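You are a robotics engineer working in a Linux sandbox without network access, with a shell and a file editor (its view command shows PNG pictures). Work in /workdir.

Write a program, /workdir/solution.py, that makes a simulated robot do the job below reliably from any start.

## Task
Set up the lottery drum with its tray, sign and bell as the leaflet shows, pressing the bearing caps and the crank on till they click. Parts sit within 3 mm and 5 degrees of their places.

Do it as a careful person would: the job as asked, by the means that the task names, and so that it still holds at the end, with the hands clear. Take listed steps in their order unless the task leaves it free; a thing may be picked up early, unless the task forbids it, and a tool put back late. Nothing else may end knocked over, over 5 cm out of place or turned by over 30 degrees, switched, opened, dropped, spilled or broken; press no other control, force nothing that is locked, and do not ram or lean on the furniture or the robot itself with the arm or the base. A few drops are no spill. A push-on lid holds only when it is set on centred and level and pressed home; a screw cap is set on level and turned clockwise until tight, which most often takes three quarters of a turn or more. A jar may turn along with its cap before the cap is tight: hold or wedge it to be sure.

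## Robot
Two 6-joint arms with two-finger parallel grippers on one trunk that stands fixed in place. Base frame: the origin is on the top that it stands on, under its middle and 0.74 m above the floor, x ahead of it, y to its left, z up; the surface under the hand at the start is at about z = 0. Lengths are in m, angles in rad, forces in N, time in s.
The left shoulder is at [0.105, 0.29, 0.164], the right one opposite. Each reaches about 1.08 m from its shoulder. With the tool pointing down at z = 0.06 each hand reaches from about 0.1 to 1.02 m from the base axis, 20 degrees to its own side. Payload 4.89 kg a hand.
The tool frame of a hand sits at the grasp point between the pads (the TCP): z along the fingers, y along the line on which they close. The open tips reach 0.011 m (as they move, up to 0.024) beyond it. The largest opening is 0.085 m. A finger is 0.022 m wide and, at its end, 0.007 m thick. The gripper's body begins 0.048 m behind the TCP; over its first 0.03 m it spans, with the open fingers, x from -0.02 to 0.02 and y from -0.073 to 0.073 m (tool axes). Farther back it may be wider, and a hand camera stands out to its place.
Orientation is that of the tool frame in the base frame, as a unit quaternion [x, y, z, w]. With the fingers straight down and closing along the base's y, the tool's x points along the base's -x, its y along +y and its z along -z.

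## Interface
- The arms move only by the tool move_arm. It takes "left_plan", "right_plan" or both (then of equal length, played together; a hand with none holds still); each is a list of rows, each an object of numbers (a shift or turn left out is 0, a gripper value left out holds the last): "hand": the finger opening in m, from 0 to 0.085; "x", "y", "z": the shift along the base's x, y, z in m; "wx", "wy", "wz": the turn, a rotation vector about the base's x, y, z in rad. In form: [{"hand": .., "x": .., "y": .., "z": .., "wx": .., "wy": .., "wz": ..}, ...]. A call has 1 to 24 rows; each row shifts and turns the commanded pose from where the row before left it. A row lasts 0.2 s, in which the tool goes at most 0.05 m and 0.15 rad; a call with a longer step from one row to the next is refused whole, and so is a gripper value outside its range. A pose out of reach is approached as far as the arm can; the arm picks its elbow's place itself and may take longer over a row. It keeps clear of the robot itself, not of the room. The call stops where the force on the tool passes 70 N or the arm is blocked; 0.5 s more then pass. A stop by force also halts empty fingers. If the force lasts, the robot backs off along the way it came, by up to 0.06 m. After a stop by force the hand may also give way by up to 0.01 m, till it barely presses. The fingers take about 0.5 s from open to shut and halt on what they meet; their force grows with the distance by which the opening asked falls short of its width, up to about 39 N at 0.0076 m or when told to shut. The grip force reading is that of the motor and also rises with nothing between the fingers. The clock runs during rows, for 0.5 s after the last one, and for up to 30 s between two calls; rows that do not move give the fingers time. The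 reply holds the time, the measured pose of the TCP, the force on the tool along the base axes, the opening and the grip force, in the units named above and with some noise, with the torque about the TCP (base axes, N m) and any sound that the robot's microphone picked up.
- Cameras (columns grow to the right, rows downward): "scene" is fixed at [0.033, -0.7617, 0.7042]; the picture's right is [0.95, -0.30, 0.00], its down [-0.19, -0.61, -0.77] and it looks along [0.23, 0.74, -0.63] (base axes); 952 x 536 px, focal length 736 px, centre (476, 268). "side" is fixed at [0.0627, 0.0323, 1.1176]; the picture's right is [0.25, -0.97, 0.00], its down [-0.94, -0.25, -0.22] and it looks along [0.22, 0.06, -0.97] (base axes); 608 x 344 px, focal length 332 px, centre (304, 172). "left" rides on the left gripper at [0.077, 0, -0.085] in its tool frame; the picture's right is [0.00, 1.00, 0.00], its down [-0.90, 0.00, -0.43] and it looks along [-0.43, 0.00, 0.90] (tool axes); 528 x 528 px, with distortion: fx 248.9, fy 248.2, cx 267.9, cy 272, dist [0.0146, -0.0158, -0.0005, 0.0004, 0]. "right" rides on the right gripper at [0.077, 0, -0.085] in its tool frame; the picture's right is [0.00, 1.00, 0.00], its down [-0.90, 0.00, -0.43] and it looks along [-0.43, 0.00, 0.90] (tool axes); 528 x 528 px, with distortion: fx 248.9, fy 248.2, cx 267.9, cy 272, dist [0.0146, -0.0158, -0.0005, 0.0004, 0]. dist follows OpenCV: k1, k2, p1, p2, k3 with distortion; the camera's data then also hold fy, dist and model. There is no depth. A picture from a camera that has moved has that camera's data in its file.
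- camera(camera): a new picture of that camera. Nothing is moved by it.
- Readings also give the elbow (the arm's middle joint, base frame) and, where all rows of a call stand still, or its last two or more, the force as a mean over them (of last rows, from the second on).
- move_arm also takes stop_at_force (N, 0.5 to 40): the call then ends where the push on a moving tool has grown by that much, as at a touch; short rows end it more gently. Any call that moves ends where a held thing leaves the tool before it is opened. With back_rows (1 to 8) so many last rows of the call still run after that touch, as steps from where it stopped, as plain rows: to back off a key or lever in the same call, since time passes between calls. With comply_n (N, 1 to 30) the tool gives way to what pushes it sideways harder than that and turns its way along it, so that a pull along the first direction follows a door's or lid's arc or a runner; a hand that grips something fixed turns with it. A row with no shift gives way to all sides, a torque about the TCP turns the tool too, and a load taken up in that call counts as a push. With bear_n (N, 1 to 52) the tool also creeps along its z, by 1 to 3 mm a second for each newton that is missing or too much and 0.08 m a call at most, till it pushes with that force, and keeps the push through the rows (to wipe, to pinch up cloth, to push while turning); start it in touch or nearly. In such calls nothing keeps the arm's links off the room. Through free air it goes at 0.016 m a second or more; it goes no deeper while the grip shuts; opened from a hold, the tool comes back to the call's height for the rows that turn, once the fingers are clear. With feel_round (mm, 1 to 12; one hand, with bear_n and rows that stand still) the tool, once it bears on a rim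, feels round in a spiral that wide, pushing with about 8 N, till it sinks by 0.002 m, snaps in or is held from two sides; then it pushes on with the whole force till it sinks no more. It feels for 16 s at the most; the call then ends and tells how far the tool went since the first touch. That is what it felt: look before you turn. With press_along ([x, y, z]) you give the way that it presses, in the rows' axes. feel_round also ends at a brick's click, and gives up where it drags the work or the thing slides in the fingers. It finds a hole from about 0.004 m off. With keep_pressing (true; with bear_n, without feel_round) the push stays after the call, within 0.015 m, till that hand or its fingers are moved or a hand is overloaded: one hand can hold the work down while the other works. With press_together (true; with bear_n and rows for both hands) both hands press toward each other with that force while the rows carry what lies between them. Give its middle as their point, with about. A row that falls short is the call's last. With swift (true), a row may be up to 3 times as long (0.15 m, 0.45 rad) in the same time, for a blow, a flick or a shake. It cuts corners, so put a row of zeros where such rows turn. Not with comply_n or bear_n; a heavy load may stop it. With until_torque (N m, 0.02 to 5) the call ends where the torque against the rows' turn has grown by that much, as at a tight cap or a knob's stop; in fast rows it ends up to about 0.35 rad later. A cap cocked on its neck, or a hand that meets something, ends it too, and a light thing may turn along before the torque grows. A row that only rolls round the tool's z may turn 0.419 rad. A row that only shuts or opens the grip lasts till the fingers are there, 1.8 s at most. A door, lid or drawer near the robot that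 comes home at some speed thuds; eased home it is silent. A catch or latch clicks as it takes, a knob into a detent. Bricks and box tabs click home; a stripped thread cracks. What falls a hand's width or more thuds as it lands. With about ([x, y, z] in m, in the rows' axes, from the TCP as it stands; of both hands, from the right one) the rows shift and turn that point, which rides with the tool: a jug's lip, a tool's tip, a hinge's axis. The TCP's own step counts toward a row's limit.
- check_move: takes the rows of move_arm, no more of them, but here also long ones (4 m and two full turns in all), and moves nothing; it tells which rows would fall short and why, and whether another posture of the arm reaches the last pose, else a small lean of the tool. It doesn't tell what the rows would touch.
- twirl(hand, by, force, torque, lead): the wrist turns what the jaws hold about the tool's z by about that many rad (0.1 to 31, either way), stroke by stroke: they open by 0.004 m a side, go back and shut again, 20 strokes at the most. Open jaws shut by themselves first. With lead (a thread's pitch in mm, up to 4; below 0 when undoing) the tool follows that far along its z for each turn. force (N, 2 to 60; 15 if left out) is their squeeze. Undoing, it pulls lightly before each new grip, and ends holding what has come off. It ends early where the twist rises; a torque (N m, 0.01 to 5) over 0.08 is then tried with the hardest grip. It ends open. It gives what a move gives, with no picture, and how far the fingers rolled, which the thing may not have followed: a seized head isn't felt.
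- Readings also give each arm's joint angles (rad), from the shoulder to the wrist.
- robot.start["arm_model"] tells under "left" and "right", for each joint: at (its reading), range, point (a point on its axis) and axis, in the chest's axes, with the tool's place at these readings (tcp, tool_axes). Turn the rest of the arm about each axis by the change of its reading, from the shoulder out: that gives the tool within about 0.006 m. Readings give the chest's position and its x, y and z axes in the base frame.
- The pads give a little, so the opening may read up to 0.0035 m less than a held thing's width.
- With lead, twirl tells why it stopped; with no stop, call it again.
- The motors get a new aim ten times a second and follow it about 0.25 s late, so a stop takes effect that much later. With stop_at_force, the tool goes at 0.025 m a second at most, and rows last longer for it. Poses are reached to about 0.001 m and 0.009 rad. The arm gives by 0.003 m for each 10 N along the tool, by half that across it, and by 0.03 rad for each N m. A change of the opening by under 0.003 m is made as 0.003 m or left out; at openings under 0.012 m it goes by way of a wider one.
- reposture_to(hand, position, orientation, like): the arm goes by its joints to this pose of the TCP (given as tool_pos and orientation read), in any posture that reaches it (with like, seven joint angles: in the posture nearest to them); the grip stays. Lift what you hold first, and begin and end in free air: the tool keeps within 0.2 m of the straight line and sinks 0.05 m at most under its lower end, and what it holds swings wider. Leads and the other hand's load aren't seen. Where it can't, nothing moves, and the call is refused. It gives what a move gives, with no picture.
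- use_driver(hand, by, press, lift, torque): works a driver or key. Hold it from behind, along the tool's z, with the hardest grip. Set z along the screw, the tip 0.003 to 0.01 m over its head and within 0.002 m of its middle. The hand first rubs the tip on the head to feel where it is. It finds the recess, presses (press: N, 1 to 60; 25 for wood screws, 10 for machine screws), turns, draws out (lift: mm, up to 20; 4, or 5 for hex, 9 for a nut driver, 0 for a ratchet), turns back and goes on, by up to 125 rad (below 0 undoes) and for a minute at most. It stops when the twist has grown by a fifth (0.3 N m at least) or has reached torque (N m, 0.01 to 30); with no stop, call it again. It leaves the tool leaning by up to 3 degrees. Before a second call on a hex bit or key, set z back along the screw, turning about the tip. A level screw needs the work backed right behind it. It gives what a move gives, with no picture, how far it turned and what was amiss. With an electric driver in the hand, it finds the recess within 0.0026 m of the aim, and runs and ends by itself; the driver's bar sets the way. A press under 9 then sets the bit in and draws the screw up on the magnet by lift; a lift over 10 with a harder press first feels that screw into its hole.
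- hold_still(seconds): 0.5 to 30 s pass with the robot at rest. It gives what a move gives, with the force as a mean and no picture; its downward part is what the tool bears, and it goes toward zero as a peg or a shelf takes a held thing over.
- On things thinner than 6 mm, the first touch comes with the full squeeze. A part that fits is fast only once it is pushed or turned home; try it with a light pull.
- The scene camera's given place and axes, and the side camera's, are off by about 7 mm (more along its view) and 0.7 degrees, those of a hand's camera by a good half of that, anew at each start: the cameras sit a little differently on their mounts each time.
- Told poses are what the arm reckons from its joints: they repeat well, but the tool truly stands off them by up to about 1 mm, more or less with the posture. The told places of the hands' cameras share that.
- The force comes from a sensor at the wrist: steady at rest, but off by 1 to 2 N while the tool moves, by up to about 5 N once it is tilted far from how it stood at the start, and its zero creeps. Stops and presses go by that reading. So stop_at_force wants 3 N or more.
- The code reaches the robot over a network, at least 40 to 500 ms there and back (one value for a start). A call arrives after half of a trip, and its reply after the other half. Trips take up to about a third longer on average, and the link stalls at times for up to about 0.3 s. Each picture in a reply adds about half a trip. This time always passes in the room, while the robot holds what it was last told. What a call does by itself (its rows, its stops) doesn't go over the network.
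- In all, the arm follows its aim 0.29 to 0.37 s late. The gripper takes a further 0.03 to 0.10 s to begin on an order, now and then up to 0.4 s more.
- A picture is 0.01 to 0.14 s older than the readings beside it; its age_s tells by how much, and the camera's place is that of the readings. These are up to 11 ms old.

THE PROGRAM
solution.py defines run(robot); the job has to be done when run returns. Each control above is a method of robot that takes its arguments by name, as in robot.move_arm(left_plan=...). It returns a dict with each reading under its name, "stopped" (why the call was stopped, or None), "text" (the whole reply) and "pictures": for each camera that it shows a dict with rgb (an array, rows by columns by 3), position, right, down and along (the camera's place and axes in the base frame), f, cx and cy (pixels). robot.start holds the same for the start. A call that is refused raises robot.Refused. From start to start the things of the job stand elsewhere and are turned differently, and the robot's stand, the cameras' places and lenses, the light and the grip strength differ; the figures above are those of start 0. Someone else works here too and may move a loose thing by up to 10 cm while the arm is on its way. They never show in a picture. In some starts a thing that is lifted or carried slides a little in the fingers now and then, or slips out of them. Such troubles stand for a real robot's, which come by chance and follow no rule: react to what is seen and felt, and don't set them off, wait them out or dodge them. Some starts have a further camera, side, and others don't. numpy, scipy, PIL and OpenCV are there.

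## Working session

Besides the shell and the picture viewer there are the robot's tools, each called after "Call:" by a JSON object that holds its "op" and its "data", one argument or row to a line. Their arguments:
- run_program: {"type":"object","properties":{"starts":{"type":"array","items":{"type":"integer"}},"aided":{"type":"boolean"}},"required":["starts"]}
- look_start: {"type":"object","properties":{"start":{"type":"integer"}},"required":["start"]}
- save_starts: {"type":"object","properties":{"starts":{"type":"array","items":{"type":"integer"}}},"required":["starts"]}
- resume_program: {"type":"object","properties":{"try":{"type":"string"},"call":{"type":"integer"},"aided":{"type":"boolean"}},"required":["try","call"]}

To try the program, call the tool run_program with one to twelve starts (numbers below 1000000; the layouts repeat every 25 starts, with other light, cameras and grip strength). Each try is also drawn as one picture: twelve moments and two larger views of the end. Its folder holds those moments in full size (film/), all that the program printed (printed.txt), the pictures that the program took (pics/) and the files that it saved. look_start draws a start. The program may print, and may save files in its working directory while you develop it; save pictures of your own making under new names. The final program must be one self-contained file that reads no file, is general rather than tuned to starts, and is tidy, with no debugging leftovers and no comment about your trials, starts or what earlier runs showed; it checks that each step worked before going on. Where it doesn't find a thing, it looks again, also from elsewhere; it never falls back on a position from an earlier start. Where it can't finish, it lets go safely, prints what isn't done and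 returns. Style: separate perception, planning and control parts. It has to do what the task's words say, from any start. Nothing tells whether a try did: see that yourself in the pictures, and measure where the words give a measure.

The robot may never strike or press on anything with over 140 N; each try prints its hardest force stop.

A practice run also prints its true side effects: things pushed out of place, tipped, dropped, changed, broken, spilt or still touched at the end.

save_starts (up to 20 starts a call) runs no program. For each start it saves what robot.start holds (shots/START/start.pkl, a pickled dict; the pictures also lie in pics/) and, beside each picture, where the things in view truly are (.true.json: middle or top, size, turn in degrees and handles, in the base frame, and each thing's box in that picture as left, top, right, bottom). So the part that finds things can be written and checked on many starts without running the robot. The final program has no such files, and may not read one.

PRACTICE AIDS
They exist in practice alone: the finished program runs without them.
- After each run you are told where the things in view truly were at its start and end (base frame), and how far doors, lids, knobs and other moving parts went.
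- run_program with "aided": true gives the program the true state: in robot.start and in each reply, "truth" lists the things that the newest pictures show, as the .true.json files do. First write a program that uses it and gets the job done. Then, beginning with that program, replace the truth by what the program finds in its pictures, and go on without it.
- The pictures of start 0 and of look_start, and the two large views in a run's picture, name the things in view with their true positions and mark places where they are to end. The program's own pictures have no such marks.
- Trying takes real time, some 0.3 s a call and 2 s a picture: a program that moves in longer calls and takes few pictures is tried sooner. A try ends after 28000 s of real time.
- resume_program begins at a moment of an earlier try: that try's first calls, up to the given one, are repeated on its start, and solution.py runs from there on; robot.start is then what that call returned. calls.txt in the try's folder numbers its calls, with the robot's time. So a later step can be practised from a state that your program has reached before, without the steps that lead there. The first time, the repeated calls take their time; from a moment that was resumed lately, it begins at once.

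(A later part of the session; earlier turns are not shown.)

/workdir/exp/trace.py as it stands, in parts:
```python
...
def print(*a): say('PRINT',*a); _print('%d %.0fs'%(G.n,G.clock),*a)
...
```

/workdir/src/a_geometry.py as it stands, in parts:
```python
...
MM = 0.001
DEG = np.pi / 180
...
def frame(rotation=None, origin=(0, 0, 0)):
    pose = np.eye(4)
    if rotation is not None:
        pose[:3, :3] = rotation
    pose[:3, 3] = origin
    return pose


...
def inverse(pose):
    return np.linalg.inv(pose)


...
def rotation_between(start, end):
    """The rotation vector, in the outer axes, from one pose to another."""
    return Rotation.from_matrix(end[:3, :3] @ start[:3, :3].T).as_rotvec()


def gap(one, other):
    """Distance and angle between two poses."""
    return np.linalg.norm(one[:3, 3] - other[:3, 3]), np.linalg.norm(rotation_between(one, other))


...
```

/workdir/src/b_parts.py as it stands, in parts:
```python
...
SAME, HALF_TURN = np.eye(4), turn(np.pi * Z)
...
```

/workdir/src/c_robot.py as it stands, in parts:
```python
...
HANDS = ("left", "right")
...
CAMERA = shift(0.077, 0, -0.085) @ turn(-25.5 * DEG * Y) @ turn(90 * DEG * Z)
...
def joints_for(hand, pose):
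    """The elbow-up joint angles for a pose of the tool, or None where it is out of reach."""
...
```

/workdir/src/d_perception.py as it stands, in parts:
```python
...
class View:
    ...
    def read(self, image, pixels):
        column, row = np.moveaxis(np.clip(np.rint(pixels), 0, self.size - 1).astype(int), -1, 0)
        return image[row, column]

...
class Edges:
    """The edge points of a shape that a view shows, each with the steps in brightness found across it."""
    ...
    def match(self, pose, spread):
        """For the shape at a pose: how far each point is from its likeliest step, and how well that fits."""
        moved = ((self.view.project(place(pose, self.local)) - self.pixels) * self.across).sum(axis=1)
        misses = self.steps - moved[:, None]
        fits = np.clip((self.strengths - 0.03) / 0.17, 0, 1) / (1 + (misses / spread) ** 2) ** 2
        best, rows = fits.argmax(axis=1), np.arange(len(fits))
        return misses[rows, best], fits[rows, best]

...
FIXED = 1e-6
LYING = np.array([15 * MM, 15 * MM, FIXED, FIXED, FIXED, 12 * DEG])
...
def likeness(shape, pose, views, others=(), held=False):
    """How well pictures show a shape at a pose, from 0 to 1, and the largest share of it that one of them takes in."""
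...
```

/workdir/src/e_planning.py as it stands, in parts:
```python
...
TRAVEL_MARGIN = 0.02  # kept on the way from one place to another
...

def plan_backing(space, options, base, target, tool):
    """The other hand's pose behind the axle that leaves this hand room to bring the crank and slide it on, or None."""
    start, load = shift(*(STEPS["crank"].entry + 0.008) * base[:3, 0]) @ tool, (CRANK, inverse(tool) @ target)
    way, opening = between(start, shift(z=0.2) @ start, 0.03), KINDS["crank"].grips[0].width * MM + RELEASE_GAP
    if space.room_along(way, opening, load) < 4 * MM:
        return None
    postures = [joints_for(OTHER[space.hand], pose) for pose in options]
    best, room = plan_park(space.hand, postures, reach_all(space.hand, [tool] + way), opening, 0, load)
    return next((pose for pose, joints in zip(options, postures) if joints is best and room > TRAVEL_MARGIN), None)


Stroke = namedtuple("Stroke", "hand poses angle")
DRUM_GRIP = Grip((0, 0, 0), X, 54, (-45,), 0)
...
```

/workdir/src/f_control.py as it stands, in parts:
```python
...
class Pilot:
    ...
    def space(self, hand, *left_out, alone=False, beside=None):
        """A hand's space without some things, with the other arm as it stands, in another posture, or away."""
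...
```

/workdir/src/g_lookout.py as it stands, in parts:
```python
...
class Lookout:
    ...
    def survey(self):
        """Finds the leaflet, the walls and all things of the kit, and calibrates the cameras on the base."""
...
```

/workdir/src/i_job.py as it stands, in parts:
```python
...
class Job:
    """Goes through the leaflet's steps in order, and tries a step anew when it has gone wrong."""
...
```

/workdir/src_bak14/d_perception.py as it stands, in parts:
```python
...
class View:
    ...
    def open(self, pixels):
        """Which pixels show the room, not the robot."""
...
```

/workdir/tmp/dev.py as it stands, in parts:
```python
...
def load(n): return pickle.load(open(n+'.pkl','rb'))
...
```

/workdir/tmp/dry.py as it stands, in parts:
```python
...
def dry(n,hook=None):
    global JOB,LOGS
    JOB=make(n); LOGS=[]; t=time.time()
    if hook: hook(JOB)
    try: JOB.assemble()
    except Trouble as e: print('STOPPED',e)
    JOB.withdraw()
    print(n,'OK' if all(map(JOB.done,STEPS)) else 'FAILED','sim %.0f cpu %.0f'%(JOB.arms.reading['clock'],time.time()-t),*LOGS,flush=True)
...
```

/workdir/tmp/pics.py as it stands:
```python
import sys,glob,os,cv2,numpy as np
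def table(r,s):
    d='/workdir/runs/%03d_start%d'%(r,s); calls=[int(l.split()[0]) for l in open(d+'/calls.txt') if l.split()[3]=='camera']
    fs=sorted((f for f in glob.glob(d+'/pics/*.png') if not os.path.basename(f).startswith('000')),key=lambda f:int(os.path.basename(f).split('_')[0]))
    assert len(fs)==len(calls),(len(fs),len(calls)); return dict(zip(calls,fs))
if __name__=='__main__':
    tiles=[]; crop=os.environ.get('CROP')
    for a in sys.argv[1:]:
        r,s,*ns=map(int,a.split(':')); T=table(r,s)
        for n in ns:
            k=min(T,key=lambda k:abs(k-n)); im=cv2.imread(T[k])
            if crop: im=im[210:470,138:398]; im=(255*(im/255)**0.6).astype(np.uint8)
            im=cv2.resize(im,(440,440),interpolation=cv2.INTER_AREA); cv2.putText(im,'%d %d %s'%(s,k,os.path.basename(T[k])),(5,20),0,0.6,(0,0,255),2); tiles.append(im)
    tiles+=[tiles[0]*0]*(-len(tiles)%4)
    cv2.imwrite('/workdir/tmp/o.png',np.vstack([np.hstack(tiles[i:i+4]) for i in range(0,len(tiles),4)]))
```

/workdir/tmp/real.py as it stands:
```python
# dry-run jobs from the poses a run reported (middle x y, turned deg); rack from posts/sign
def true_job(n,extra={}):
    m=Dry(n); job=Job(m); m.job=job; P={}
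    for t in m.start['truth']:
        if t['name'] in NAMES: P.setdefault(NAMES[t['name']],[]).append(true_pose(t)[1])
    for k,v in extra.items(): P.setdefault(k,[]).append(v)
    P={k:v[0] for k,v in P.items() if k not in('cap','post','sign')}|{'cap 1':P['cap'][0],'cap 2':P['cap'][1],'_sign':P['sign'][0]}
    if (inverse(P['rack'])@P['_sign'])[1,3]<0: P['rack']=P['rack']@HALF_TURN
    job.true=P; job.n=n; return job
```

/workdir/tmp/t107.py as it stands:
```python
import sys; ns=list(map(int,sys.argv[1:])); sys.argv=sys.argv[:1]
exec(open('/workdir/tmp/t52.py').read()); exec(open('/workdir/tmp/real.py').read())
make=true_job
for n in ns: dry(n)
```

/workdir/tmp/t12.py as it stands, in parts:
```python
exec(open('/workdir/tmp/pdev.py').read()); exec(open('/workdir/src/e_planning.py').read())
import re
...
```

```bash
cd /workdir && cat > tmp/t109.py <<'EOF'
import sys,inspect; ns=list(map(int,sys.argv[1:])); sys.argv=sys.argv[:1]
exec(open('/workdir/tmp/t52.py').read()); exec(open('/workdir/tmp/real.py').read())
make=true_job
s=open('/workdir/src/e_planning.py').read(); s=s[s.index('def plan_backing'):s.index('Stroke =')].replace('room > TRAVEL_MARGIN','room > 0.018'); exec(s)
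for n in ns: dry(n)
EOF
OMP_NUM_THREADS=1 timeout 120 python -u tmp/t109.py 176 > tmp/o1.txt 2>&1 & OMP_NUM_THREADS=1 timeout 120 python -u tmp/t107.py 60 > tmp/o2.txt 2>&1; wait; cut -c1-300 tmp/o1.txt tmp/o2.txt | head -50
```

```text
176 OK sim 556 cpu 22 post 1:r/12/0-0°/0.7 post 2:r/12/0-0°/0.4 tray:r/70/0-0°/1.5 drum:r/54/0-0°/0.3 cap 1:r/37/15-15°/1.7 cap 2:r/37/15-15°/1.8 roll -81 crank:l/22/0-9°/1.0 roll 0 sign:r/6/0-0°/0.5 bell:r/16/0-0°/0.0 roll 0
60 OK sim 605 cpu 31 post 1:l/12/0-0°/0.5 post 2:l/12/0-0°/0.1 tray:r/50/0-0°/1.2 drum:r/54/0-0°/0.1 cap 1:r/37/15-15°/1.7 cap 2:r/37/15-15°/1.8 roll -81 np crank:l/22/0-9°/0.9 roll 0 sign:r/6/0-0°/0.5 bell:l/16/0-0°/0.4 roll 0
```

```bash
cd /workdir && sed -i "s/.replace('room > TRAVEL_MARGIN','room > 0.018')/.replace('room > TRAVEL_MARGIN','room > 0.018 and space.hand==\"right\"')/" tmp/t109.py && OMP_NUM_THREADS=1 timeout 90 python -u tmp/t109.py 176 > tmp/o1.txt 2>&1; cut -c1-300 tmp/o1.txt | head -50
```

```text
NO ROUTE right ['crank:r/22/15-31°/1.8'] pans [-3.14  3.14] w 0.022 load crank ['fit_crank', 'press_crank', '_approach', 'go_over', 'route']
    [-1.2   0.    1.05  1.05  1.57  0.  ] [ 0.34 -0.78  0.54] {} rise to 0.54 {}
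    [ 0.61  0.38  1.77  1.94  1.08 -0.9 ] [0.36 0.09 0.11] {'post6': 29, 'drum8': 8, 'cap10': 25, 'otherarm': 13} rise to 0.45 {}
    other [ 1.22  0.49  1.66  1.8   2.36 -0.06] [ 0.29 -0.1   0.13]
crank: there is no free way for the right hand.
NO ROUTE right ['crank:r/22/15-31°/1.8'] pans [-3.14  3.14] w 0.022 load crank ['fit_crank', 'press_crank', '_approach', 'go_over', 'route']
    [-1.2   0.    1.05  1.05  1.57  0.  ] [ 0.34 -0.78  0.54] {} rise to 0.54 {}
    [ 0.61  0.38  1.77  1.94  1.08 -0.9 ] [0.36 0.09 0.11] {'post6': 29, 'drum8': 8, 'cap10': 25, 'otherarm': 13} rise to 0.45 {}
    other [ 1.22  0.49  1.66  1.8   2.36 -0.06] [ 0.29 -0.1   0.13]
crank: there is no free way for the right hand.
STOPPED gave up on the crank
176 FAILED sim 439 cpu 51 post 1:r/12/0-0°/0.7 post 2:r/12/0-0°/0.4 tray:r/70/0-0°/1.5 drum:r/54/0-0°/0.3 cap 1:r/37/15-15°/1.7 cap 2:r/37/15-15°/1.8 roll -63 crank:r/22/15-31°/1.8
```

```bash
cd /workdir && cat > tmp/t111.py <<'EOF'
import sys; exec(open('/workdir/tmp/rdev.py').read()); sys.path.insert(0,'/workdir/tmp'); from pics import table
np.set_printoptions(precision=2,suppress=True,linewidth=200)
T=table(int(sys.argv[1]),int(sys.argv[2]))
for n,f in T.items():
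    h=f[:-4].split('_')[-1]
    if len(sys.argv)>3 and h!=sys.argv[3] and n>45: continue
    j=json.load(open(f[:-4]+'.json'))
    tool=frame(Rotation.from_matrix(np.c_[j['right'],j['down'],j['along']]).as_matrix(),j['position'])@inverse(CAMERA)
    print(n,h,tool[:3,3],joints_for(h,tool))
EOF
python tmp/t111.py 42 176 left; python - <<'EOF'
import pickle
s=pickle.load(open('/workdir/shots/176/start.pkl','rb'))
for k in ('left_tool_pos','left_joint angles','right_tool_pos','right_joint angles'): print(k,s[k])
EOF
sed -n 1,60p runs/042_start176/calls.txt | awk '{printf "%s:%s:%s ",$1,$2,substr($4,1,2)}'; ls runs/042_start176/film
```

```text
2 left [0.41 0.39 0.45] [-0.3  -0.36  1.59  1.23  1.57 -0.3 ]
3 right [ 0.47 -0.03  0.45] [0.51 0.17 1.12 1.29 1.57 0.51]
6 right [ 0.36 -0.14  0.42] [ 0.52 -0.37  1.8   1.73  1.74  0.49]
9 right [ 0.38 -0.24  0.36] [ 0.15 -0.35  1.82  1.47  1.57  0.15]
14 right [0.28 0.25 0.36] [1.06 0.52 0.87 1.4  1.57 1.06]
19 right [ 0.34 -0.02  0.27] [ 0.68 -0.03  1.8   1.78  1.57  1.89]
22 right [ 0.34 -0.02  0.27] [ 0.68 -0.02  1.79  1.77  1.57  0.  ]
25 right [ 0.34 -0.02  0.27] [ 0.68 -0.02  1.8   1.77  1.57 -1.9 ]
32 left [ 0.34 -0.02  0.27] [0.74 0.03 1.73 1.77 1.56 1.9 ]
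35 left [ 0.34 -0.02  0.27] [ 0.74  0.04  1.73  1.77  1.57 -0.  ]
38 left [ 0.34 -0.02  0.27] [ 0.74  0.04  1.73  1.77  1.57 -1.9 ]
44 right [0.22 0.16 0.23] [1.08 0.25 1.58 1.82 1.57 0.92]
left_tool_pos [0.4058, 0.3874, 0.2592]
left_joint angles [-0.302, -0.407, 0.0, 2.114, 1.707, 1.571, -0.302]
right_tool_pos [0.4738, -0.0336, 0.3459]
right_joint angles [0.511, 0.136, 0.0, 1.428, 1.566, 1.571, 0.513]
1:2.6:mo 2:2.9:ca 3:3.4:ca 4:4.1:ch 5:5.9:mo 6:6.2:ca 7:8.2:ch 8:10.0:mo 9:10.3:ca 10:11.4:ch 11:17.1:mo 12:17.5:ch 13:21.3:mo 14:21.6:ca 15:25.6:ch 16:28.1:mo 17:28.5:ch 18:31.6:mo 19:32.0:ca 20:32.5:ch 21:36.9:mo 22:37.2:ca 23:37.8:ch 24:42.1:mo 25:42.5:ca 26:43.7:ch 27:49.0:mo 28:49.4:ch 29:53.0:mo 30:53.3:ch 31:56.5:mo 32:56.8:ca 33:57.4:ch 34:61.7:mo 35:62.1:ca 36:62.6:ch 37:67.0:mo 38:67.3:ca 39:97.8:ch 40:103.6:mo 41:107.5:mo 42:107.9:ch 43:112.1:mo 44:112.4:ca 45:115.8:mo 46:116.2:ca 47:118.2:mo 48:121.0:mo 49:122.3:mo 50:123.7:mo 51:125.0:mo 52:125.4:ca 53:127.1:mo 54:128.5:mo 55:130.4:mo 56:131.0:ch 57:134.5:mo 58:134.9:ca 59:141.4:mo 60:144.0:mo 00_0s.png
01_26s.png
02_62s.png
03_112s.png
04_144s.png
05_203s.png
06_257s.png
07_363s.png
08_452s.png
09_563s.png
10_778s.png
11_863s.png
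```

View /workdir/shots/176/pics/000_side.png

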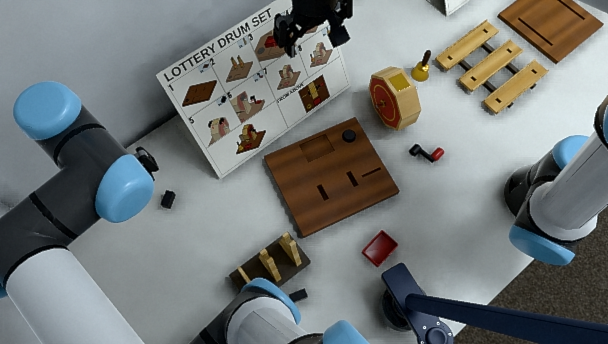

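```bash
cd /workdir && cat > tmp/t112.py <<'EOF'
import sys; exec(open('/workdir/tmp/rdev.py').read()); exec(open('/workdir/tmp/mock.py').read()); sys.path.insert(0,'/workdir/tmp'); from pics import table
np.set_printoptions(precision=3,suppress=True,linewidth=200)
r,n=map(int,sys.argv[1:3]); T=iter(table(r,n).items())
class Rep(Mock):
    def check_move(s,**k): return {}
    def move_arm(s,**k):
        o=super().move_arm(**k); o['stopped']=None; return o
    def camera(s,camera):
        k,f=next(T); j=json.load(open(f[:-4]+'.json')); j['rgb']=cv2.imread(f)[...,::-1].copy(); assert camera in f,(k,f,camera)
        tool=frame(Rotation.from_matrix(np.c_[j['right'],j['down'],j['along']]).as_matrix(),j['position'])@inverse(CAM[camera])
        print(k,camera,np.round(gap(tool,s.P[camera]),4))
        s.r[camera+'_tool_pos']=list(tool[:3,3]); s.r[camera+'_orientation']=list(Rotation.from_matrix(tool[:3,:3]).as_quat())
        return dict(pictures={camera:j})
m=Rep(n); CAM={h:inverse(m.P[h])@frame(Rotation.from_matrix(np.c_[j['right'],j['down'],j['along']]).as_matrix(),j['position']) for h in HANDS for j in [m.start['pictures'][h]]}
job=Job(m); job.lookout.survey()
for k,p in job.scene.poses.items(): print(k,p[:3,3],round(np.arctan2(p[1,0],p[0,0])/DEG,1))
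print(job.scene.walls); 
for h in HANDS: print(h,job.pilot.mounts[h][:3,3]*1e3,rotation_between(SAME,job.pilot.mounts[h])/DEG,job.pilot.space(h).pans)
print('uncalibrated',job.lookout.uncalibrated)
pickle.dump((vars(job.scene),job.pilot.mounts),open('/workdir/tmp/survey%d.pkl'%n,'wb'))
EOF
OMP_NUM_THREADS=1 timeout 200 python -u tmp/t112.py 42 176 > tmp/o1.txt 2>&1 & OMP_NUM_THREADS=1 timeout 200 python -u tmp/t112.py 42 58 > tmp/o2.txt 2>&1; wait; cut -c1-200 tmp/o1.txt tmp/o2.txt; awk '{if($4=="check_move" && p=="check_move") print $0; p=$4}' runs/042_start176/calls.txt
```

```text
2 left [0.    0.001]
3 right [0.001 0.001]
6 right [0.001 0.003]
9 right [0.    0.004]
14 right [0.001 0.005]
19 right [0.003 0.004]
22 right [0.002 0.008]
25 right [0.003 0.006]
32 left [0.001 0.008]
35 left [0.001 0.004]
38 left [0.001 0.006]
leaflet [ 0.593  0.031 -0.   ] 11.3
base [ 0.339 -0.018  0.   ] 87.2
post 1 [0.216 0.157 0.024] 9.2
post 2 [0.207 0.212 0.024] 9.2
sign [0.198 0.266 0.024] 9.2
rack [ 0.207  0.212 -0.   ] 9.2
drum [ 0.421 -0.237  0.069] -91.0
bell [ 0.483 -0.374 -0.   ] -165.8
tray [ 0.13  -0.025 -0.001] -73.1
crank [ 0.294 -0.22   0.011] -72.9
cap 1 [ 0.126  0.185 -0.   ] 82.9
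cap 2 [0.465 0.347 0.   ] 136.5
[array([-0.981, -0.195,  0.   ,  0.677]), array([ 0.195, -0.981,  0.   ,  0.521])]
left [-4.037 -0.304  0.283] [ 0.088 -0.186  0.322] [-0.402  3.142]
right [ 3.135 -2.864 -1.777] [-0.155 -0.229 -0.405] [-3.142  3.142]
uncalibrated []
2 left [0.    0.001]
3 right [0.001 0.   ]
6 right [0.001 0.005]
9 right [0.001 0.006]
12 right [0.001 0.002]
17 right [0.001 0.003]
20 right [0.001 0.006]
23 right [0.001 0.007]
30 left [0.001 0.006]
33 left [0.002 0.002]
36 left [0.002 0.003]
leaflet [0.614 0.104 0.   ] 7.9
base [ 0.283  0.067 -0.   ] -160.0
post 1 [0.416 0.273 0.024] 14.9
post 2 [0.401 0.326 0.024] 14.9
sign [0.387 0.379 0.024] 14.9
rack [ 0.401  0.326 -0.   ] 14.9
drum [ 0.448 -0.133  0.069] -78.5
bell [ 0.299 -0.226  0.   ] -87.7
tray [ 0.212  0.327 -0.001] -81.2
crank [ 0.335 -0.099  0.011] -79.5
cap 1 [0.385 0.535 0.   ] 28.3
cap 2 [0.2  0.25 0.  ] 51.4
[array([-0.991, -0.137, -0.   ,  0.713]), array([ 0.12 , -0.993, -0.   ,  0.659])]
left [5.178 5.078 0.917] [-0.261 -1.034  0.813] [-3.142  3.142]
right [ 4.252  0.002 -0.936] [ 0.221 -0.394  0.218] [-3.142  3.142]
uncalibrated []
```

```bash
cd /workdir && cat > tmp/t113.py <<'EOF'
import sys; ns=list(map(int,sys.argv[1:])); sys.argv=sys.argv[:1]
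exec(open('/workdir/tmp/t52.py').read()); exec(open('/workdir/tmp/real.py').read())
def make(n):
    job=true_job(n); sc=pickle.load(open('/workdir/tmp/survey%d.pkl'%n,'rb'))[0]; job.true=sc['poses']; globals()['walls_around']=lambda *a: sc['walls']; return job
for n in ns: dry(n)
EOF
OMP_NUM_THREADS=1 timeout 120 python -u tmp/t113.py 176 > tmp/o1.txt 2>&1; cut -c1-300 tmp/o1.txt | head -50; python tmp/pics.py 42:58:17:20:23:30:33:36:6:9
```

```text
NO ROUTE left ['crank:r/22/0-9°/1.0'] pans [-0.4   3.14] w 0.0 load None ['fit_crank', 'press_crank', '_approach', 'go_over', 'route']
    [ 0.   -0.    0.65  0.65  1.57  0.  ] [0.4  0.29 0.66] {} rise to 0.66 {}
    [1.28 0.54 1.69 1.79 2.56 0.18] [ 0.29 -0.1   0.13] {'self': 7, 'otherarm': -6} rise to 0.13 {'self': 7, 'otherarm': -6}
    other [-0.85 -0.    1.05  1.05  1.57  0.  ] [ 0.45 -0.66  0.54]
crank: there is no free way for the left hand.
NO ROUTE left ['crank:r/22/0-9°/1.0'] pans [-0.4   3.14] w 0.0 load None ['fit_crank', 'press_crank', '_approach', 'go_over', 'route']
    [ 0.   -0.    0.65  0.65  1.57  0.  ] [0.4  0.29 0.66] {} rise to 0.66 {}
    [1.28 0.54 1.69 1.79 2.56 0.18] [ 0.29 -0.1   0.13] {'self': 7, 'otherarm': -6} rise to 0.13 {'self': 7, 'otherarm': -6}
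    other [-0.85 -0.    1.05  1.05  1.57  0.  ] [ 0.45 -0.66  0.54]
crank: there is no free way for the left hand.
STOPPED gave up on the crank
176 FAILED sim 410 cpu 21 post 1:r/12/0-0°/0.7 post 2:r/12/0-0°/0.4 tray:r/70/0-0°/1.5 drum:r/54/0-0°/0.3 cap 1:r/37/15-15°/1.7 cap 2:r/37/15-15°/1.8 roll -81 crank:r/22/0-9°/1.0
```

View /workdir/tmp/o.png

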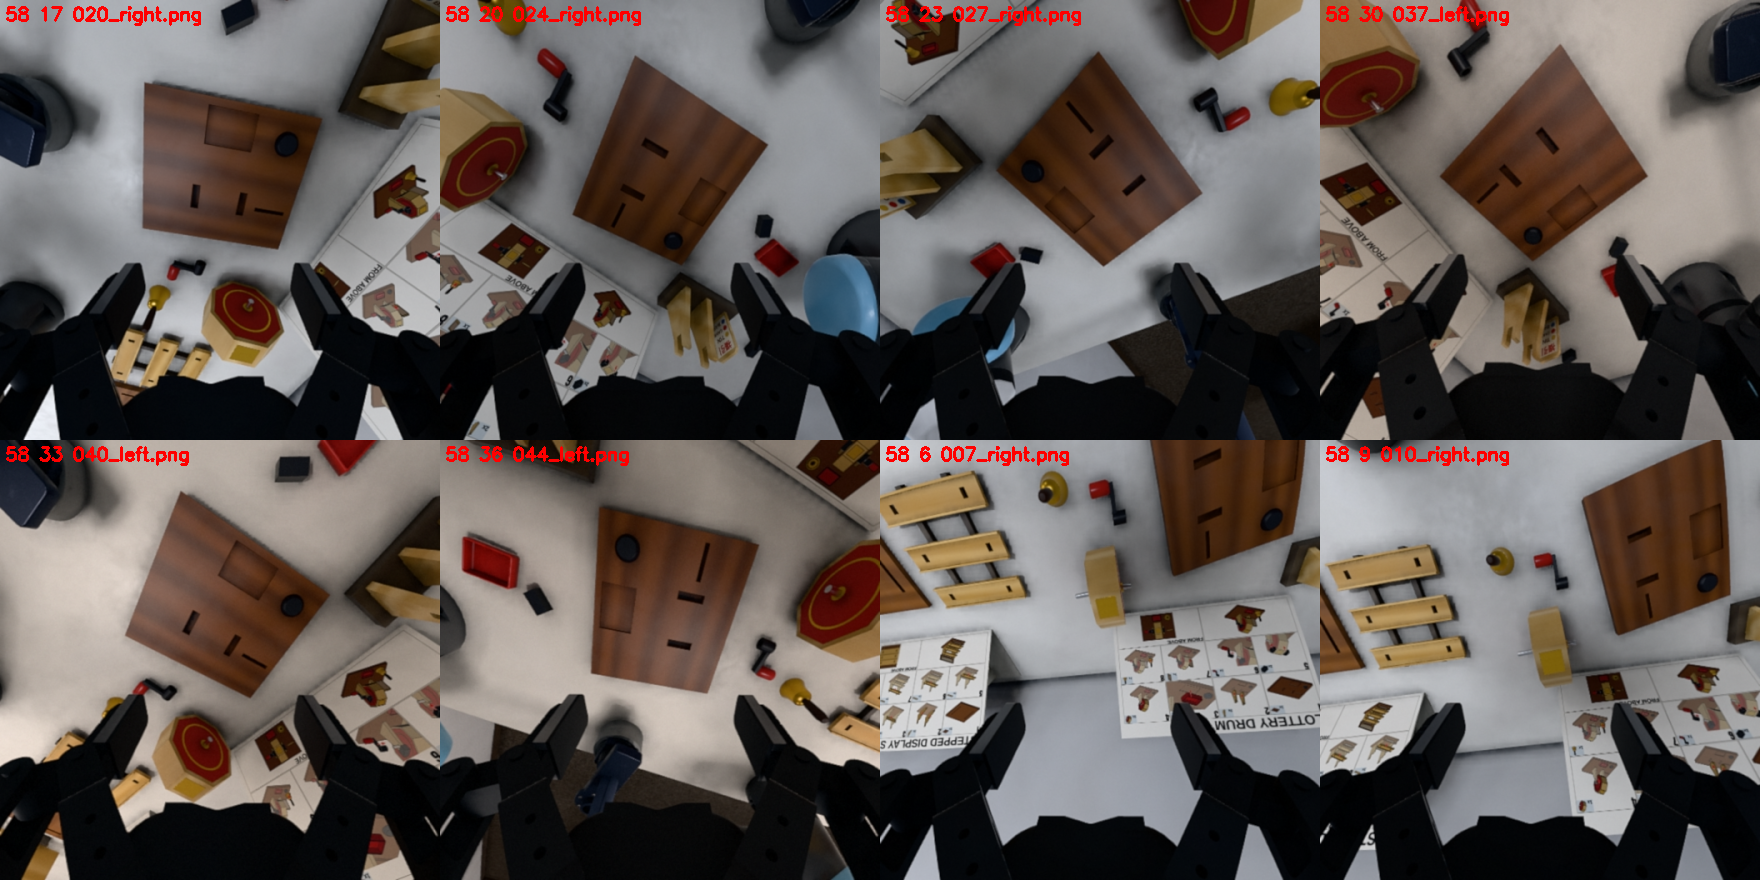

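```bash
cd /workdir && sed -n 1,260p src/d_perception.py; python - <<'EOF'
import json
for t in json.load(open('/workdir/shots/58/pics/000_side.true.json'))['things']:
    if 'base' in t['name'] or 'bell' in t['name']: print(t)
EOF
```

```text
# =============================================================================
# Perception
# =============================================================================

# Ranges of redness, yellowness and log brightness, all relative to the table's top.  Black mirrors the brown base.
COLOURS = {
    "black": [((-0.18, 0.08), (-0.24, 0.09), (-9.0, -0.58)), ((-0.18, 0.26), (-0.24, 0.11), (-9.0, -2.0))],
    "brown": [((0.09, 0.30), (0.02, 0.24), (-2.1, -0.4))],
    "wood": [((0.035, 0.15), (0.085, 0.33), (-1.35, 0.25))],
    "gold": [((0.03, 0.18), (0.20, 0.50), (-1.6, 0.25))],
    "red": [((0.21, 1.00), (-0.10, 0.14), (-2.0, 0.0))],
    "rack": [((0.005, 0.135), (0.01, 0.19), (-2.3, -0.7))],
    "card": [((0.02, 0.15), (0.04, 0.33), (-1.2, 0.3)), ((0.002, 0.5), (0.012, 0.07), (-0.9, 0.35))],
    "handle": [((0.05, 0.30), (-0.02, 0.22), (-2.9, -0.8))],
}
SOFTNESS = np.array([0.012, 0.012, 0.12], np.float32)


def _tones(light):
    """Redness, yellowness and log brightness of each pixel, taking the bright grey in the picture as white."""
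    samples = light[::4, ::4].reshape(-1, 3) + 1e-4
    logs = np.log(samples)
    casts, cast = logs[:, ::2] - logs[:, 1:2], np.zeros(2)
    bright = logs[:, 1] > np.percentile(logs[:, 1], 55)
    for radius in (0.6, 0.4, 0.2, 0.15):
        offset = np.linalg.norm(casts - cast, axis=1)
        grey = bright & (offset <= max(radius, np.percentile(offset[bright], 3)))
        cast = np.median(casts[grey], axis=0)
    levels = (cv2.GaussianBlur(light, (0, 0), 0.6) / np.median(samples[grey], axis=0)) ** (1 / 2.2) + 0.04
    total = levels.sum(axis=2)
    return np.dstack([(levels[..., 0] - levels[..., 1]) / total, (levels[..., 1] - levels[..., 2]) / total,
                      np.log(total / 3)])


class View:
    """One picture of a camera, with the robot's own parts and the loads that hide things in it."""

    def __init__(self, picture, tool, mount, bodies, balls, loads=()):
        axes = Rotation.from_matrix(np.c_[picture["right"], picture["down"], picture["along"]]).as_matrix()
        self.told, self.tool, self.mount = frame(axes, picture["position"]), tool, mount
        self.focal = np.array([picture["f"], picture.get("fy", picture["f"])])
        self.middle = np.array([picture["cx"], picture["cy"]])
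        self.lens = np.array(picture.get("dist", np.zeros(5)), float)
        self.light = (picture["rgb"].astype(np.float32) / 255) ** 2.2
        self.tones = _tones(self.light)
        self.size = np.array(self.light.shape[1::-1])
        self.bodies, self.balls, self.loads = bodies, balls, loads
        self._maps, self._blocked = {}, None

    @property
    def pose(self):
        return self.told @ self.mount

    @property
    def eye(self):
        return self.pose[:3, 3]

    def project(self, points):
        """Pixels of points; those that the lens does not take in land far outside."""
        local = place(inverse(self.pose), points)
        flat = np.clip(local[..., :2] / np.maximum(local[..., 2:], 1e-4), -1.6, 1.6)
        x, y = flat[..., 0], flat[..., 1]
        k1, k2, p1, p2, _ = self.lens
        square = np.minimum(x * x + y * y, 2.4)
        bent = flat * (1 + square * (k1 + square * k2))[..., None]
        bent += np.stack([2 * p1 * x * y + p2 * (square + 2 * x * x),
                          p1 * (square + 2 * y * y) + 2 * p2 * x * y], axis=-1)
        return bent * self.focal + self.middle

    def colour(self, name):
        """How well each pixel matches a colour, from 0 to 1."""
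        if name not in self._maps:
            inside = [(np.minimum(self.tones - low, high - self.tones) / SOFTNESS).min(axis=2)
                      for low, high in np.array(COLOURS[name], np.float32).transpose(0, 2, 1)]
            self._maps[name] = np.clip(0.5 + 0.35 * np.max(inside, axis=0), 0, 1)
        return self._maps[name]

    def read(self, image, pixels):
        column, row = np.moveaxis(np.clip(np.rint(pixels), 0, self.size - 1).astype(int), -1, 0)
        return image[row, column]

    def framed(self, pixels):
        return np.all((pixels > 4) & (pixels < self.size - 5), axis=-1)

    def behind(self, points, bodies):
        """Which points have one of some things, given as shapes and poses, between them and the camera."""
        hidden = np.zeros(len(points), bool)
        for shape, pose in bodies:
            into = inverse(pose)
            hidden |= shape.hides(place(into, points), place(into, self.eye))
        return hidden

    def behind_robot(self, points):
        """Which points have a part of the robot between them and the camera."""
        eye, sights, (centres, radii) = self.eye, points - self.eye, self.balls
        shares = np.clip(sights @ (centres - eye).T / (sights ** 2).sum(axis=1)[:, None], 0, 1)
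        misses = np.linalg.norm(eye + shares[..., None] * sights[:, None] - centres, axis=2)
        return self.behind(points, self.bodies) | (misses < radii).any(axis=1)

    def free(self, pixels):
        """Which pixels show the room, not the robot."""
        if self._blocked is None:
            grid = np.stack(np.meshgrid(*(np.arange(2, size, 6.0) for size in self.size)), axis=-1)
            rays = np.dstack([(grid - self.middle) / self.focal, np.ones(grid.shape[:2])]) @ self.pose[:3, :3].T
            lengths = np.minimum(1.0, (self.eye[2] - 0.01) / np.maximum(-rays[..., 2:], 1e-6))
            hidden = self.behind_robot((self.eye + rays * lengths).reshape(-1, 3)).reshape(grid.shape[:2])
            blocked = cv2.resize(hidden.astype(np.uint8), tuple(self.size), interpolation=cv2.INTER_NEAREST)
            near = cv2.dilate(blocked, np.ones((29, 29), np.uint8)) & (self.colour("black") > 0.5)
            _, labels = cv2.connectedComponents(near | blocked)
            self._blocked = cv2.dilate(np.isin(labels, labels[blocked > 0]).astype(np.uint8),
                                       np.ones((7, 7), np.uint8)) > 0
        return self.framed(pixels) & ~self.read(self._blocked, pixels)

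    def sees(self, points, others, held=False):
        """Which points are in plain sight among some things.  Those of a held part may lie right beside the fingers."""
        pixels = self.project(points)
        if held:
            return self.framed(pixels) & ~self.behind_robot(points)
        seen = self.free(pixels)
        seen[seen] = ~self.behind(points[seen], [*others, *self.loads])
        return seen


def _edges_in(view, shape, pose):
    """The shape's edge points that face the camera: indices, pixels, outward directions, and which are outline."""
    sights = unit(place(inverse(pose), view.eye) - shape.edge_points)
    front = [(normals * sights).sum(axis=1) > 0.0 for normals in shape.edge_faces]
    rim = front[0] != front[1]
    picked = np.flatnonzero(rim | (front[0] & ~shape.edge_rounded))
    local = shape.edge_points[picked]
    outward = shape.edge_faces[0][picked] + shape.edge_faces[1][picked]
    pixels, along, out = view.project(place(pose, local + MM * np.array([0 * local, shape.edge_ways[picked], outward])))
    across = unit(along - pixels)[:, ::-1] * (1, -1)
    across *= np.where((across * (out - pixels)).sum(axis=1) < 0, -1, 1)[:, None]
    return picked, pixels, across, rim[picked]


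class Edges:
    """The edge points of a shape that a view shows, each with the steps in brightness found across it."""

    def __init__(self, view, shape, pose, others, reach, held=False):
        picked, pixels, across, rim = _edges_in(view, shape, pose)
        points = place(pose, shape.edge_points[picked])
        seen = view.framed(pixels) & ~shape.hides(shape.edge_points[picked], place(inverse(pose), view.eye))
        picked, pixels, across, rim, points = (a[seen] for a in (picked, pixels, across, rim, points))
        side = (across @ view.pose[:3, :2].T) * np.linalg.norm(points - view.eye, axis=1)[:, None] * 2.5 / view.focal[0]
        seen = view.sees(np.vstack([points - side, points + side]), others, held).reshape(2, -1).all(axis=0)
        picked, pixels, across, rim = (a[seen] for a in (picked, pixels, across, rim))

        offsets = pixels[None] - pixels[:, None]
        apart = np.abs(np.einsum("ijk,ik->ij", offsets, across))
        aside = np.abs(np.einsum("ijk,ik->ij", offsets, across[:, ::-1] * (1, -1)))
        crowded = (apart > 0.7) & (apart < 3.0) & (aside < 4) & (np.abs(across @ across.T) > 0.93)
        kept = rim | ~(crowded & rim).any(axis=1)
        self.view, self.local, self.groups = view, shape.edge_points[picked[kept]], shape.edge_colours[picked[kept]]
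        self.pixels, self.across, self.rim = pixels[kept], across[kept], rim[kept]
        self.weights = np.where(self.rim, 1.0, 0.6) * np.where((crowded & kept).any(axis=1)[kept], 0.3, 1.0)
        self.steps, self.strengths = self._scan(reach) if kept.any() else np.zeros((2, 0, 3))

    def _scan(self, reach):
        """The three strongest steps across each edge point: how far out they lie and how strong they are."""
        places = np.arange(-reach - 1.5, reach + 1.6, 0.5)
        lines = self.pixels[:, None] + places[:, None] * self.across[:, None]
        profile = 0
        for aside in (-1.5, -0.5, 0.5, 1.5):
            spots = (lines + aside * (self.across[:, ::-1] * (1, -1))[:, None]).astype(np.float32)
            profile = profile + cv2.remap(self.view.light, spots[..., 0], spots[..., 1], cv2.INTER_CUBIC) / 4
        slope = np.linalg.norm(profile[:, 4:] - profile[:, :-4], axis=2)
        level = np.linalg.norm(profile[:, 4:] + profile[:, :-4], axis=2)[:, 1:-1] + 0.03
        before, here, after = slope[:, :-2], slope[:, 1:-1], slope[:, 2:]
        strength = np.where((here > before) & (here >= after), here / level, 0.0)
        spot = places[3:-3] + 0.25 * (before - after) / np.minimum(before - 2 * here + after, -1e-9)
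        best = np.argsort(-strength, axis=1)[:, :3]
        return np.take_along_axis(spot, best, axis=1), np.take_along_axis(strength, best, axis=1)

    def match(self, pose, spread):
        """For the shape at a pose: how far each point is from its likeliest step, and how well that fits."""
        moved = ((self.view.project(place(pose, self.local)) - self.pixels) * self.across).sum(axis=1)
        misses = self.steps - moved[:, None]
        fits = np.clip((self.strengths - 0.03) / 0.17, 0, 1) / (1 + (misses / spread) ** 2) ** 2
        best, rows = fits.argmax(axis=1), np.arange(len(fits))
        return misses[rows, best], fits[rows, best]

    def slopes(self, pose, axes):
        """How each point moves across its edge with a shift and turn in some axes."""
        points = place(pose, self.local)
        here = self.view.project(points)
        gradient = np.stack([((self.view.project(points + 1e-5 * way) - here) * self.across).sum(axis=1) / 1e-5
                             for way in axes[:3, :3].T], axis=1)
        return np.c_[gradient, np.cross(place(inverse(axes), points), gradient)]


# How far a pose may be off in a fit: its shift, then its turn.
FIXED = 1e-6
LYING = np.array([15 * MM, 15 * MM, FIXED, FIXED, FIXED, 12 * DEG])
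SEATED = np.array([1.5 * MM] * 3 + [1.5 * DEG] * 3)
LEANING = np.array([6 * MM] * 3 + [8 * DEG] * 3)
IN_PADS = np.array([2 * MM, FIXED, 5 * MM, FIXED, 3 * DEG, FIXED])
MOUNT_SPREAD = np.array([4 * MM] * 3 + [0.5 * DEG] * 3)


def fit(shape, pose, views, others=(), spread=LYING, axes=None, reaches=(7, 4, 2.5), held=False, calibrate=False):
    """Moves a shape's pose, within the spread of a shift and turn in some axes, until its edges lie on the pictures'.

    With calibrate, the mount of the views' camera is corrected as well.
    """
    axes = shift(*place(pose, shape.centre)) if axes is None else axes
    count = 12 if calibrate else 6
    prior = np.diag(1 / np.r_[spread, MOUNT_SPREAD][:count] ** 2)
    state, start = np.zeros(count), pose
    for reach in reaches:
        sets = [edges for view in views for edges in [Edges(view, shape, pose, others, reach, held)]
                if len(edges.local) > 3]
        for width in np.array([0.6, 0.45, 0.35, 0.3]) * reach:
            matrix, vector = prior.copy(), -prior @ state
            for edges in sets:
                misses, fits = edges.match(pose, width)
                slopes = edges.slopes(pose, axes)
                if calibrate:
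                    slopes = np.c_[slopes, -edges.slopes(pose, edges.view.pose)]
                weights = fits * edges.weights * min(1.0, 60 / len(fits)) / (0.5 * width) ** 2
                matrix += slopes.T @ (slopes * weights[:, None])
                vector += slopes.T @ (misses * weights)
            step = np.linalg.solve(matrix, vector)
            state += step
            pose = axes @ twist(state[:6]) @ inverse(axes) @ start
            if calibrate:
                views[0].mount[:] = views[0].mount @ twist(step[6:])
    return pose


def _mean_of_groups(values, groups):
    """A mean in which each group of points counts about the same, and how much there was to go by."""
    parts = [(values[groups == name].mean(), min((groups == name).sum() / 12, 1.0)) for name in set(groups)]
    weight = sum(share for _, share in parts)
    return sum(value * share for value, share in parts) / max(weight, 1e-9), weight


def _facing(patch, pose, view):
    return patch.normal @ unit(place(inverse(pose), view.eye) - patch.points.mean(axis=0))


def _print_match(shape, pose, view, others):
    """How well a view's colours go with those printed on a shape, from -1 to 1; None where it shows no print."""
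    for patch in [patch for patch in PRINTS.get(shape, ()) if _facing(patch, pose, view) > 0.3]:
        points = place(pose, patch.points)
        seen = view.sees(points, others)
        if np.sum(patch.tones[seen] ** 2) > 0.4 * np.sum(patch.tones ** 2):
            found, wanted = view.read(view.tones, view.project(points[seen]))[:, :2], patch.tones[seen]
            return unit((found - found.mean(axis=0)).ravel()) @ unit((wanted - wanted.mean(axis=0)).ravel())
    return None


def likeness(shape, pose, views, others=(), held=False):
    """How well pictures show a shape at a pose, from 0 to 1, and the largest share of it that one of them takes in."""
    scores, weights, largest = [], [], 0.0
    for view in views:
        eye = place(inverse(pose), view.eye)
        facing = (shape.skin_normals * unit(eye - shape.skin)).sum(axis=1) > 0.25
{'name': 'lottery drum base', 'centre': [0.284, 0.067, 0.016], 'size': [0.25, 0.22, 0.031], 'yaw': -159.0, 'tilt': 0, 'foot_top_z': [0.0, 0.031], 'box': [258, 148, 369, 266]}
{'name': 'hand bell', 'centre': [0.299, -0.226, 0.048], 'size': [0.049, 0.049, 0.096], 'yaw': 45.0, 'tilt': 0, 'foot_top_z': [0.0, 0.096], 'box': [368, 288, 387, 308]}
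```

```bash
cd /workdir && cat > tmp/t114.py <<'EOF'
s=open('/workdir/tmp/t112.py').read(); exec(s[:s.index('job=Job(m)')].replace("print(k,camera,np.round(gap(tool,s.P[camera]),4))","pass"))
_fit=fit; N=[0]
def q(shape,pose,views,others):
    return np.array([(lambda e: e.match(pose,1.0)[1].mean())(Edges(v,shape,pose,others,2.5)) for v in views]).round(2)
def fit(shape,pose,views,others=(),*a,**k):
    if not k.get('calibrate'): return _fit(shape,pose,views,others,*a,**k)
    def show(t,p): print(t,p[:2,3]*1e3,round(np.arctan2(p[1,0],p[0,0])/DEG,2),views[0].mount[:3,3]*1e3,rotation_between(SAME,views[0].mount)/DEG,q(shape,p,views,others),round(likeness(shape,p,views,others)[0],2))
    show('start',pose); p=_fit(shape,pose,views,others,*a,**k); keep=views[0].mount.copy(),p
    show('once ',p)
    for i in range(2): p=_fit(shape,p,views,others,*a,**k); show('again',p)
    views[0].mount[:]=SAME; p=_fit(shape,pose,views,others,reaches=(16,10,6,3,2.5),calibrate=True); show('wide ',p)
    views[0].mount[:]=keep[0]; N[0]+=1
    if N[0]==2: raise SystemExit
    return keep[1]
np.set_printoptions(precision=2)
job=Job(m); job.lookout.survey()
EOF
OMP_NUM_THREADS=1 timeout 100 python -u tmp/t114.py 42 58 > tmp/o1.txt 2>&1 & OMP_NUM_THREADS=1 timeout 100 python -u tmp/t114.py 42 176 > tmp/o2.txt 2>&1; wait; cut -c1-200 tmp/o1.txt tmp/o2.txt
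```

```text
start [285.62  63.78] -158.44 [0. 0. 0.] [0. 0. 0.] [0.74 0.74 0.64 0.35 0.14 0.38] 0.68
once  [284.2   66.36] -158.82 [ 4.25  0.   -0.94] [ 0.22 -0.39  0.22] [0.86 0.9  0.8  0.8  0.89 0.83] 0.91
again [284.2   66.36] -158.83 [ 4.3   0.02 -0.93] [ 0.22 -0.4   0.22] [0.86 0.9  0.8  0.8  0.89 0.83] 0.91
again [284.2   66.36] -158.83 [ 4.3   0.02 -0.94] [ 0.22 -0.4   0.22] [0.86 0.9  0.8  0.79 0.89 0.83] 0.91
wide  [284.2   66.36] -158.82 [ 4.25 -0.   -0.94] [ 0.22 -0.39  0.22] [0.86 0.9  0.8  0.79 0.89 0.83] 0.91
start [284.2   66.36] -158.82 [0. 0. 0.] [0. 0. 0.] [0.24 0.23 0.05 0.07 0.09] 0.24
once  [283.1   66.64] -160.05 [5.18 5.08 0.92] [-0.26 -1.03  0.81] [0.42 0.37 0.89 0.79 0.8 ] 0.82
again [283.09  66.64] -160.05 [5.26 5.11 0.93] [-0.26 -1.05  0.81] [0.42 0.37 0.89 0.79 0.8 ] 0.82
again [283.09  66.64] -160.05 [5.27 5.11 0.93] [-0.26 -1.05  0.81] [0.41 0.38 0.89 0.79 0.8 ] 0.82
wide  [283.09  66.64] -160.03 [5.22 5.17 0.92] [-0.25 -1.04  0.8 ] [0.42 0.38 0.88 0.79 0.8 ] 0.82
start [341.39 -16.67] 87.04 [0. 0. 0.] [0. 0. 0.] [0.76 0.64 0.29 0.13 0.79 0.15] 0.67
once  [338.94 -16.75] 87.35 [ 3.14 -2.86 -1.78] [-0.15 -0.23 -0.4 ] [0.77 0.83 0.79 0.88 0.89 0.81] 0.92
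again [338.94 -16.75] 87.35 [ 3.15 -2.91 -1.79] [-0.16 -0.23 -0.41] [0.77 0.83 0.79 0.88 0.89 0.81] 0.92
again [338.94 -16.75] 87.35 [ 3.15 -2.91 -1.79] [-0.16 -0.23 -0.41] [0.78 0.83 0.79 0.88 0.89 0.81] 0.92
wide  [338.94 -16.75] 87.35 [ 3.14 -2.86 -1.78] [-0.15 -0.23 -0.4 ] [0.77 0.83 0.79 0.88 0.89 0.81] 0.92
start [338.94 -16.75] 87.35 [0. 0. 0.] [0. 0. 0.] [0.1  0.13 0.11 0.19] 0.4
once  [339.12 -17.61] 87.22 [-4.04 -0.3   0.28] [ 0.09 -0.19  0.32] [0.74 0.89 0.86 0.75] 0.89
again [339.11 -17.61] 87.22 [-4.06 -0.3   0.28] [ 0.09 -0.18  0.32] [0.74 0.89 0.86 0.74] 0.89
again [339.11 -17.61] 87.22 [-4.06 -0.3   0.28] [ 0.09 -0.18  0.32] [0.74 0.89 0.86 0.74] 0.89
wide  [339.12 -17.61] 87.22 [-4.04 -0.31  0.28] [ 0.09 -0.19  0.32] [0.74 0.89 0.86 0.75] 0.89
```

```bash
cd /workdir && cat > tmp/t115.py <<'EOF'
s=open('/workdir/tmp/t114.py').read(); exec(s[:s.index('def fit(')])
def fit(shape,pose,views,others=(),*a,**k):
    if not k.get('calibrate'): return _fit(shape,pose,views,others,*a,**k)
    N[0]+=1
    if N[0]==1: return _fit(shape,pose,views,others,*a,**k)
    def show(t,p): print(t,p[:2,3]*1e3,round(np.arctan2(p[1,0],p[0,0])/DEG,2),views[0].mount[:3,3]*1e3,rotation_between(SAME,views[0].mount)/DEG,q(shape,p,views,others),round(likeness(shape,p,views,others)[0],2))
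    tiles=[]
    for t,sp in (('free',LYING),('tight',np.array([MM,MM,FIXED,FIXED,FIXED,0.05*DEG]))):
        views[0].mount[:]=SAME; p=_fit(shape,pose,views,others,sp,*a,**k); show(t,p)
        for v in views[:2]:
            e=Edges(v,shape,p,others,2.5); c=e.pixels.mean(0).astype(int); im=(v.light**(1/2.2)*255).astype(np.uint8)[...,::-1]
            im=cv2.warpAffine(im,np.array([[4,0,400-4*c[0]],[0,4,400-4*c[1]]],float),(800,800),flags=cv2.INTER_CUBIC)
            for u in e.pixels: cv2.circle(im,tuple((4*(u-c)+400).round().astype(int)),1,(0,255,0),-1)
            tiles.append(im)
        p=_fit(shape,p,views,others,*a,**k); show(' then free',p)
    cv2.imwrite('/workdir/tmp/o.png',np.vstack([np.hstack(tiles[:2]),np.hstack(tiles[2:])])); raise SystemExit
np.set_printoptions(precision=2)
job=Job(m); job.lookout.survey()
EOF
OMP_NUM_THREADS=1 timeout 100 python -u tmp/t115.py 42 58
```

```text
free [283.1   66.64] -160.05 [5.18 5.08 0.92] [-0.26 -1.03  0.81] [0.42 0.37 0.89 0.79 0.8 ] 0.82
 then free [283.09  66.64] -160.05 [5.26 5.11 0.93] [-0.26 -1.05  0.81] [0.42 0.37 0.89 0.79 0.8 ] 0.82
tight [283.42  66.58] -159.07 [3.64 8.53 1.48] [ 0.31 -0.73  0.54] [0.47 0.25 0.64 0.61 0.58] 0.75
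 then free [283.09  66.64] -160.04 [5.21 5.44 0.99] [-0.21 -1.04  0.81] [0.41 0.47 0.89 0.79 0.8 ] 0.82
```

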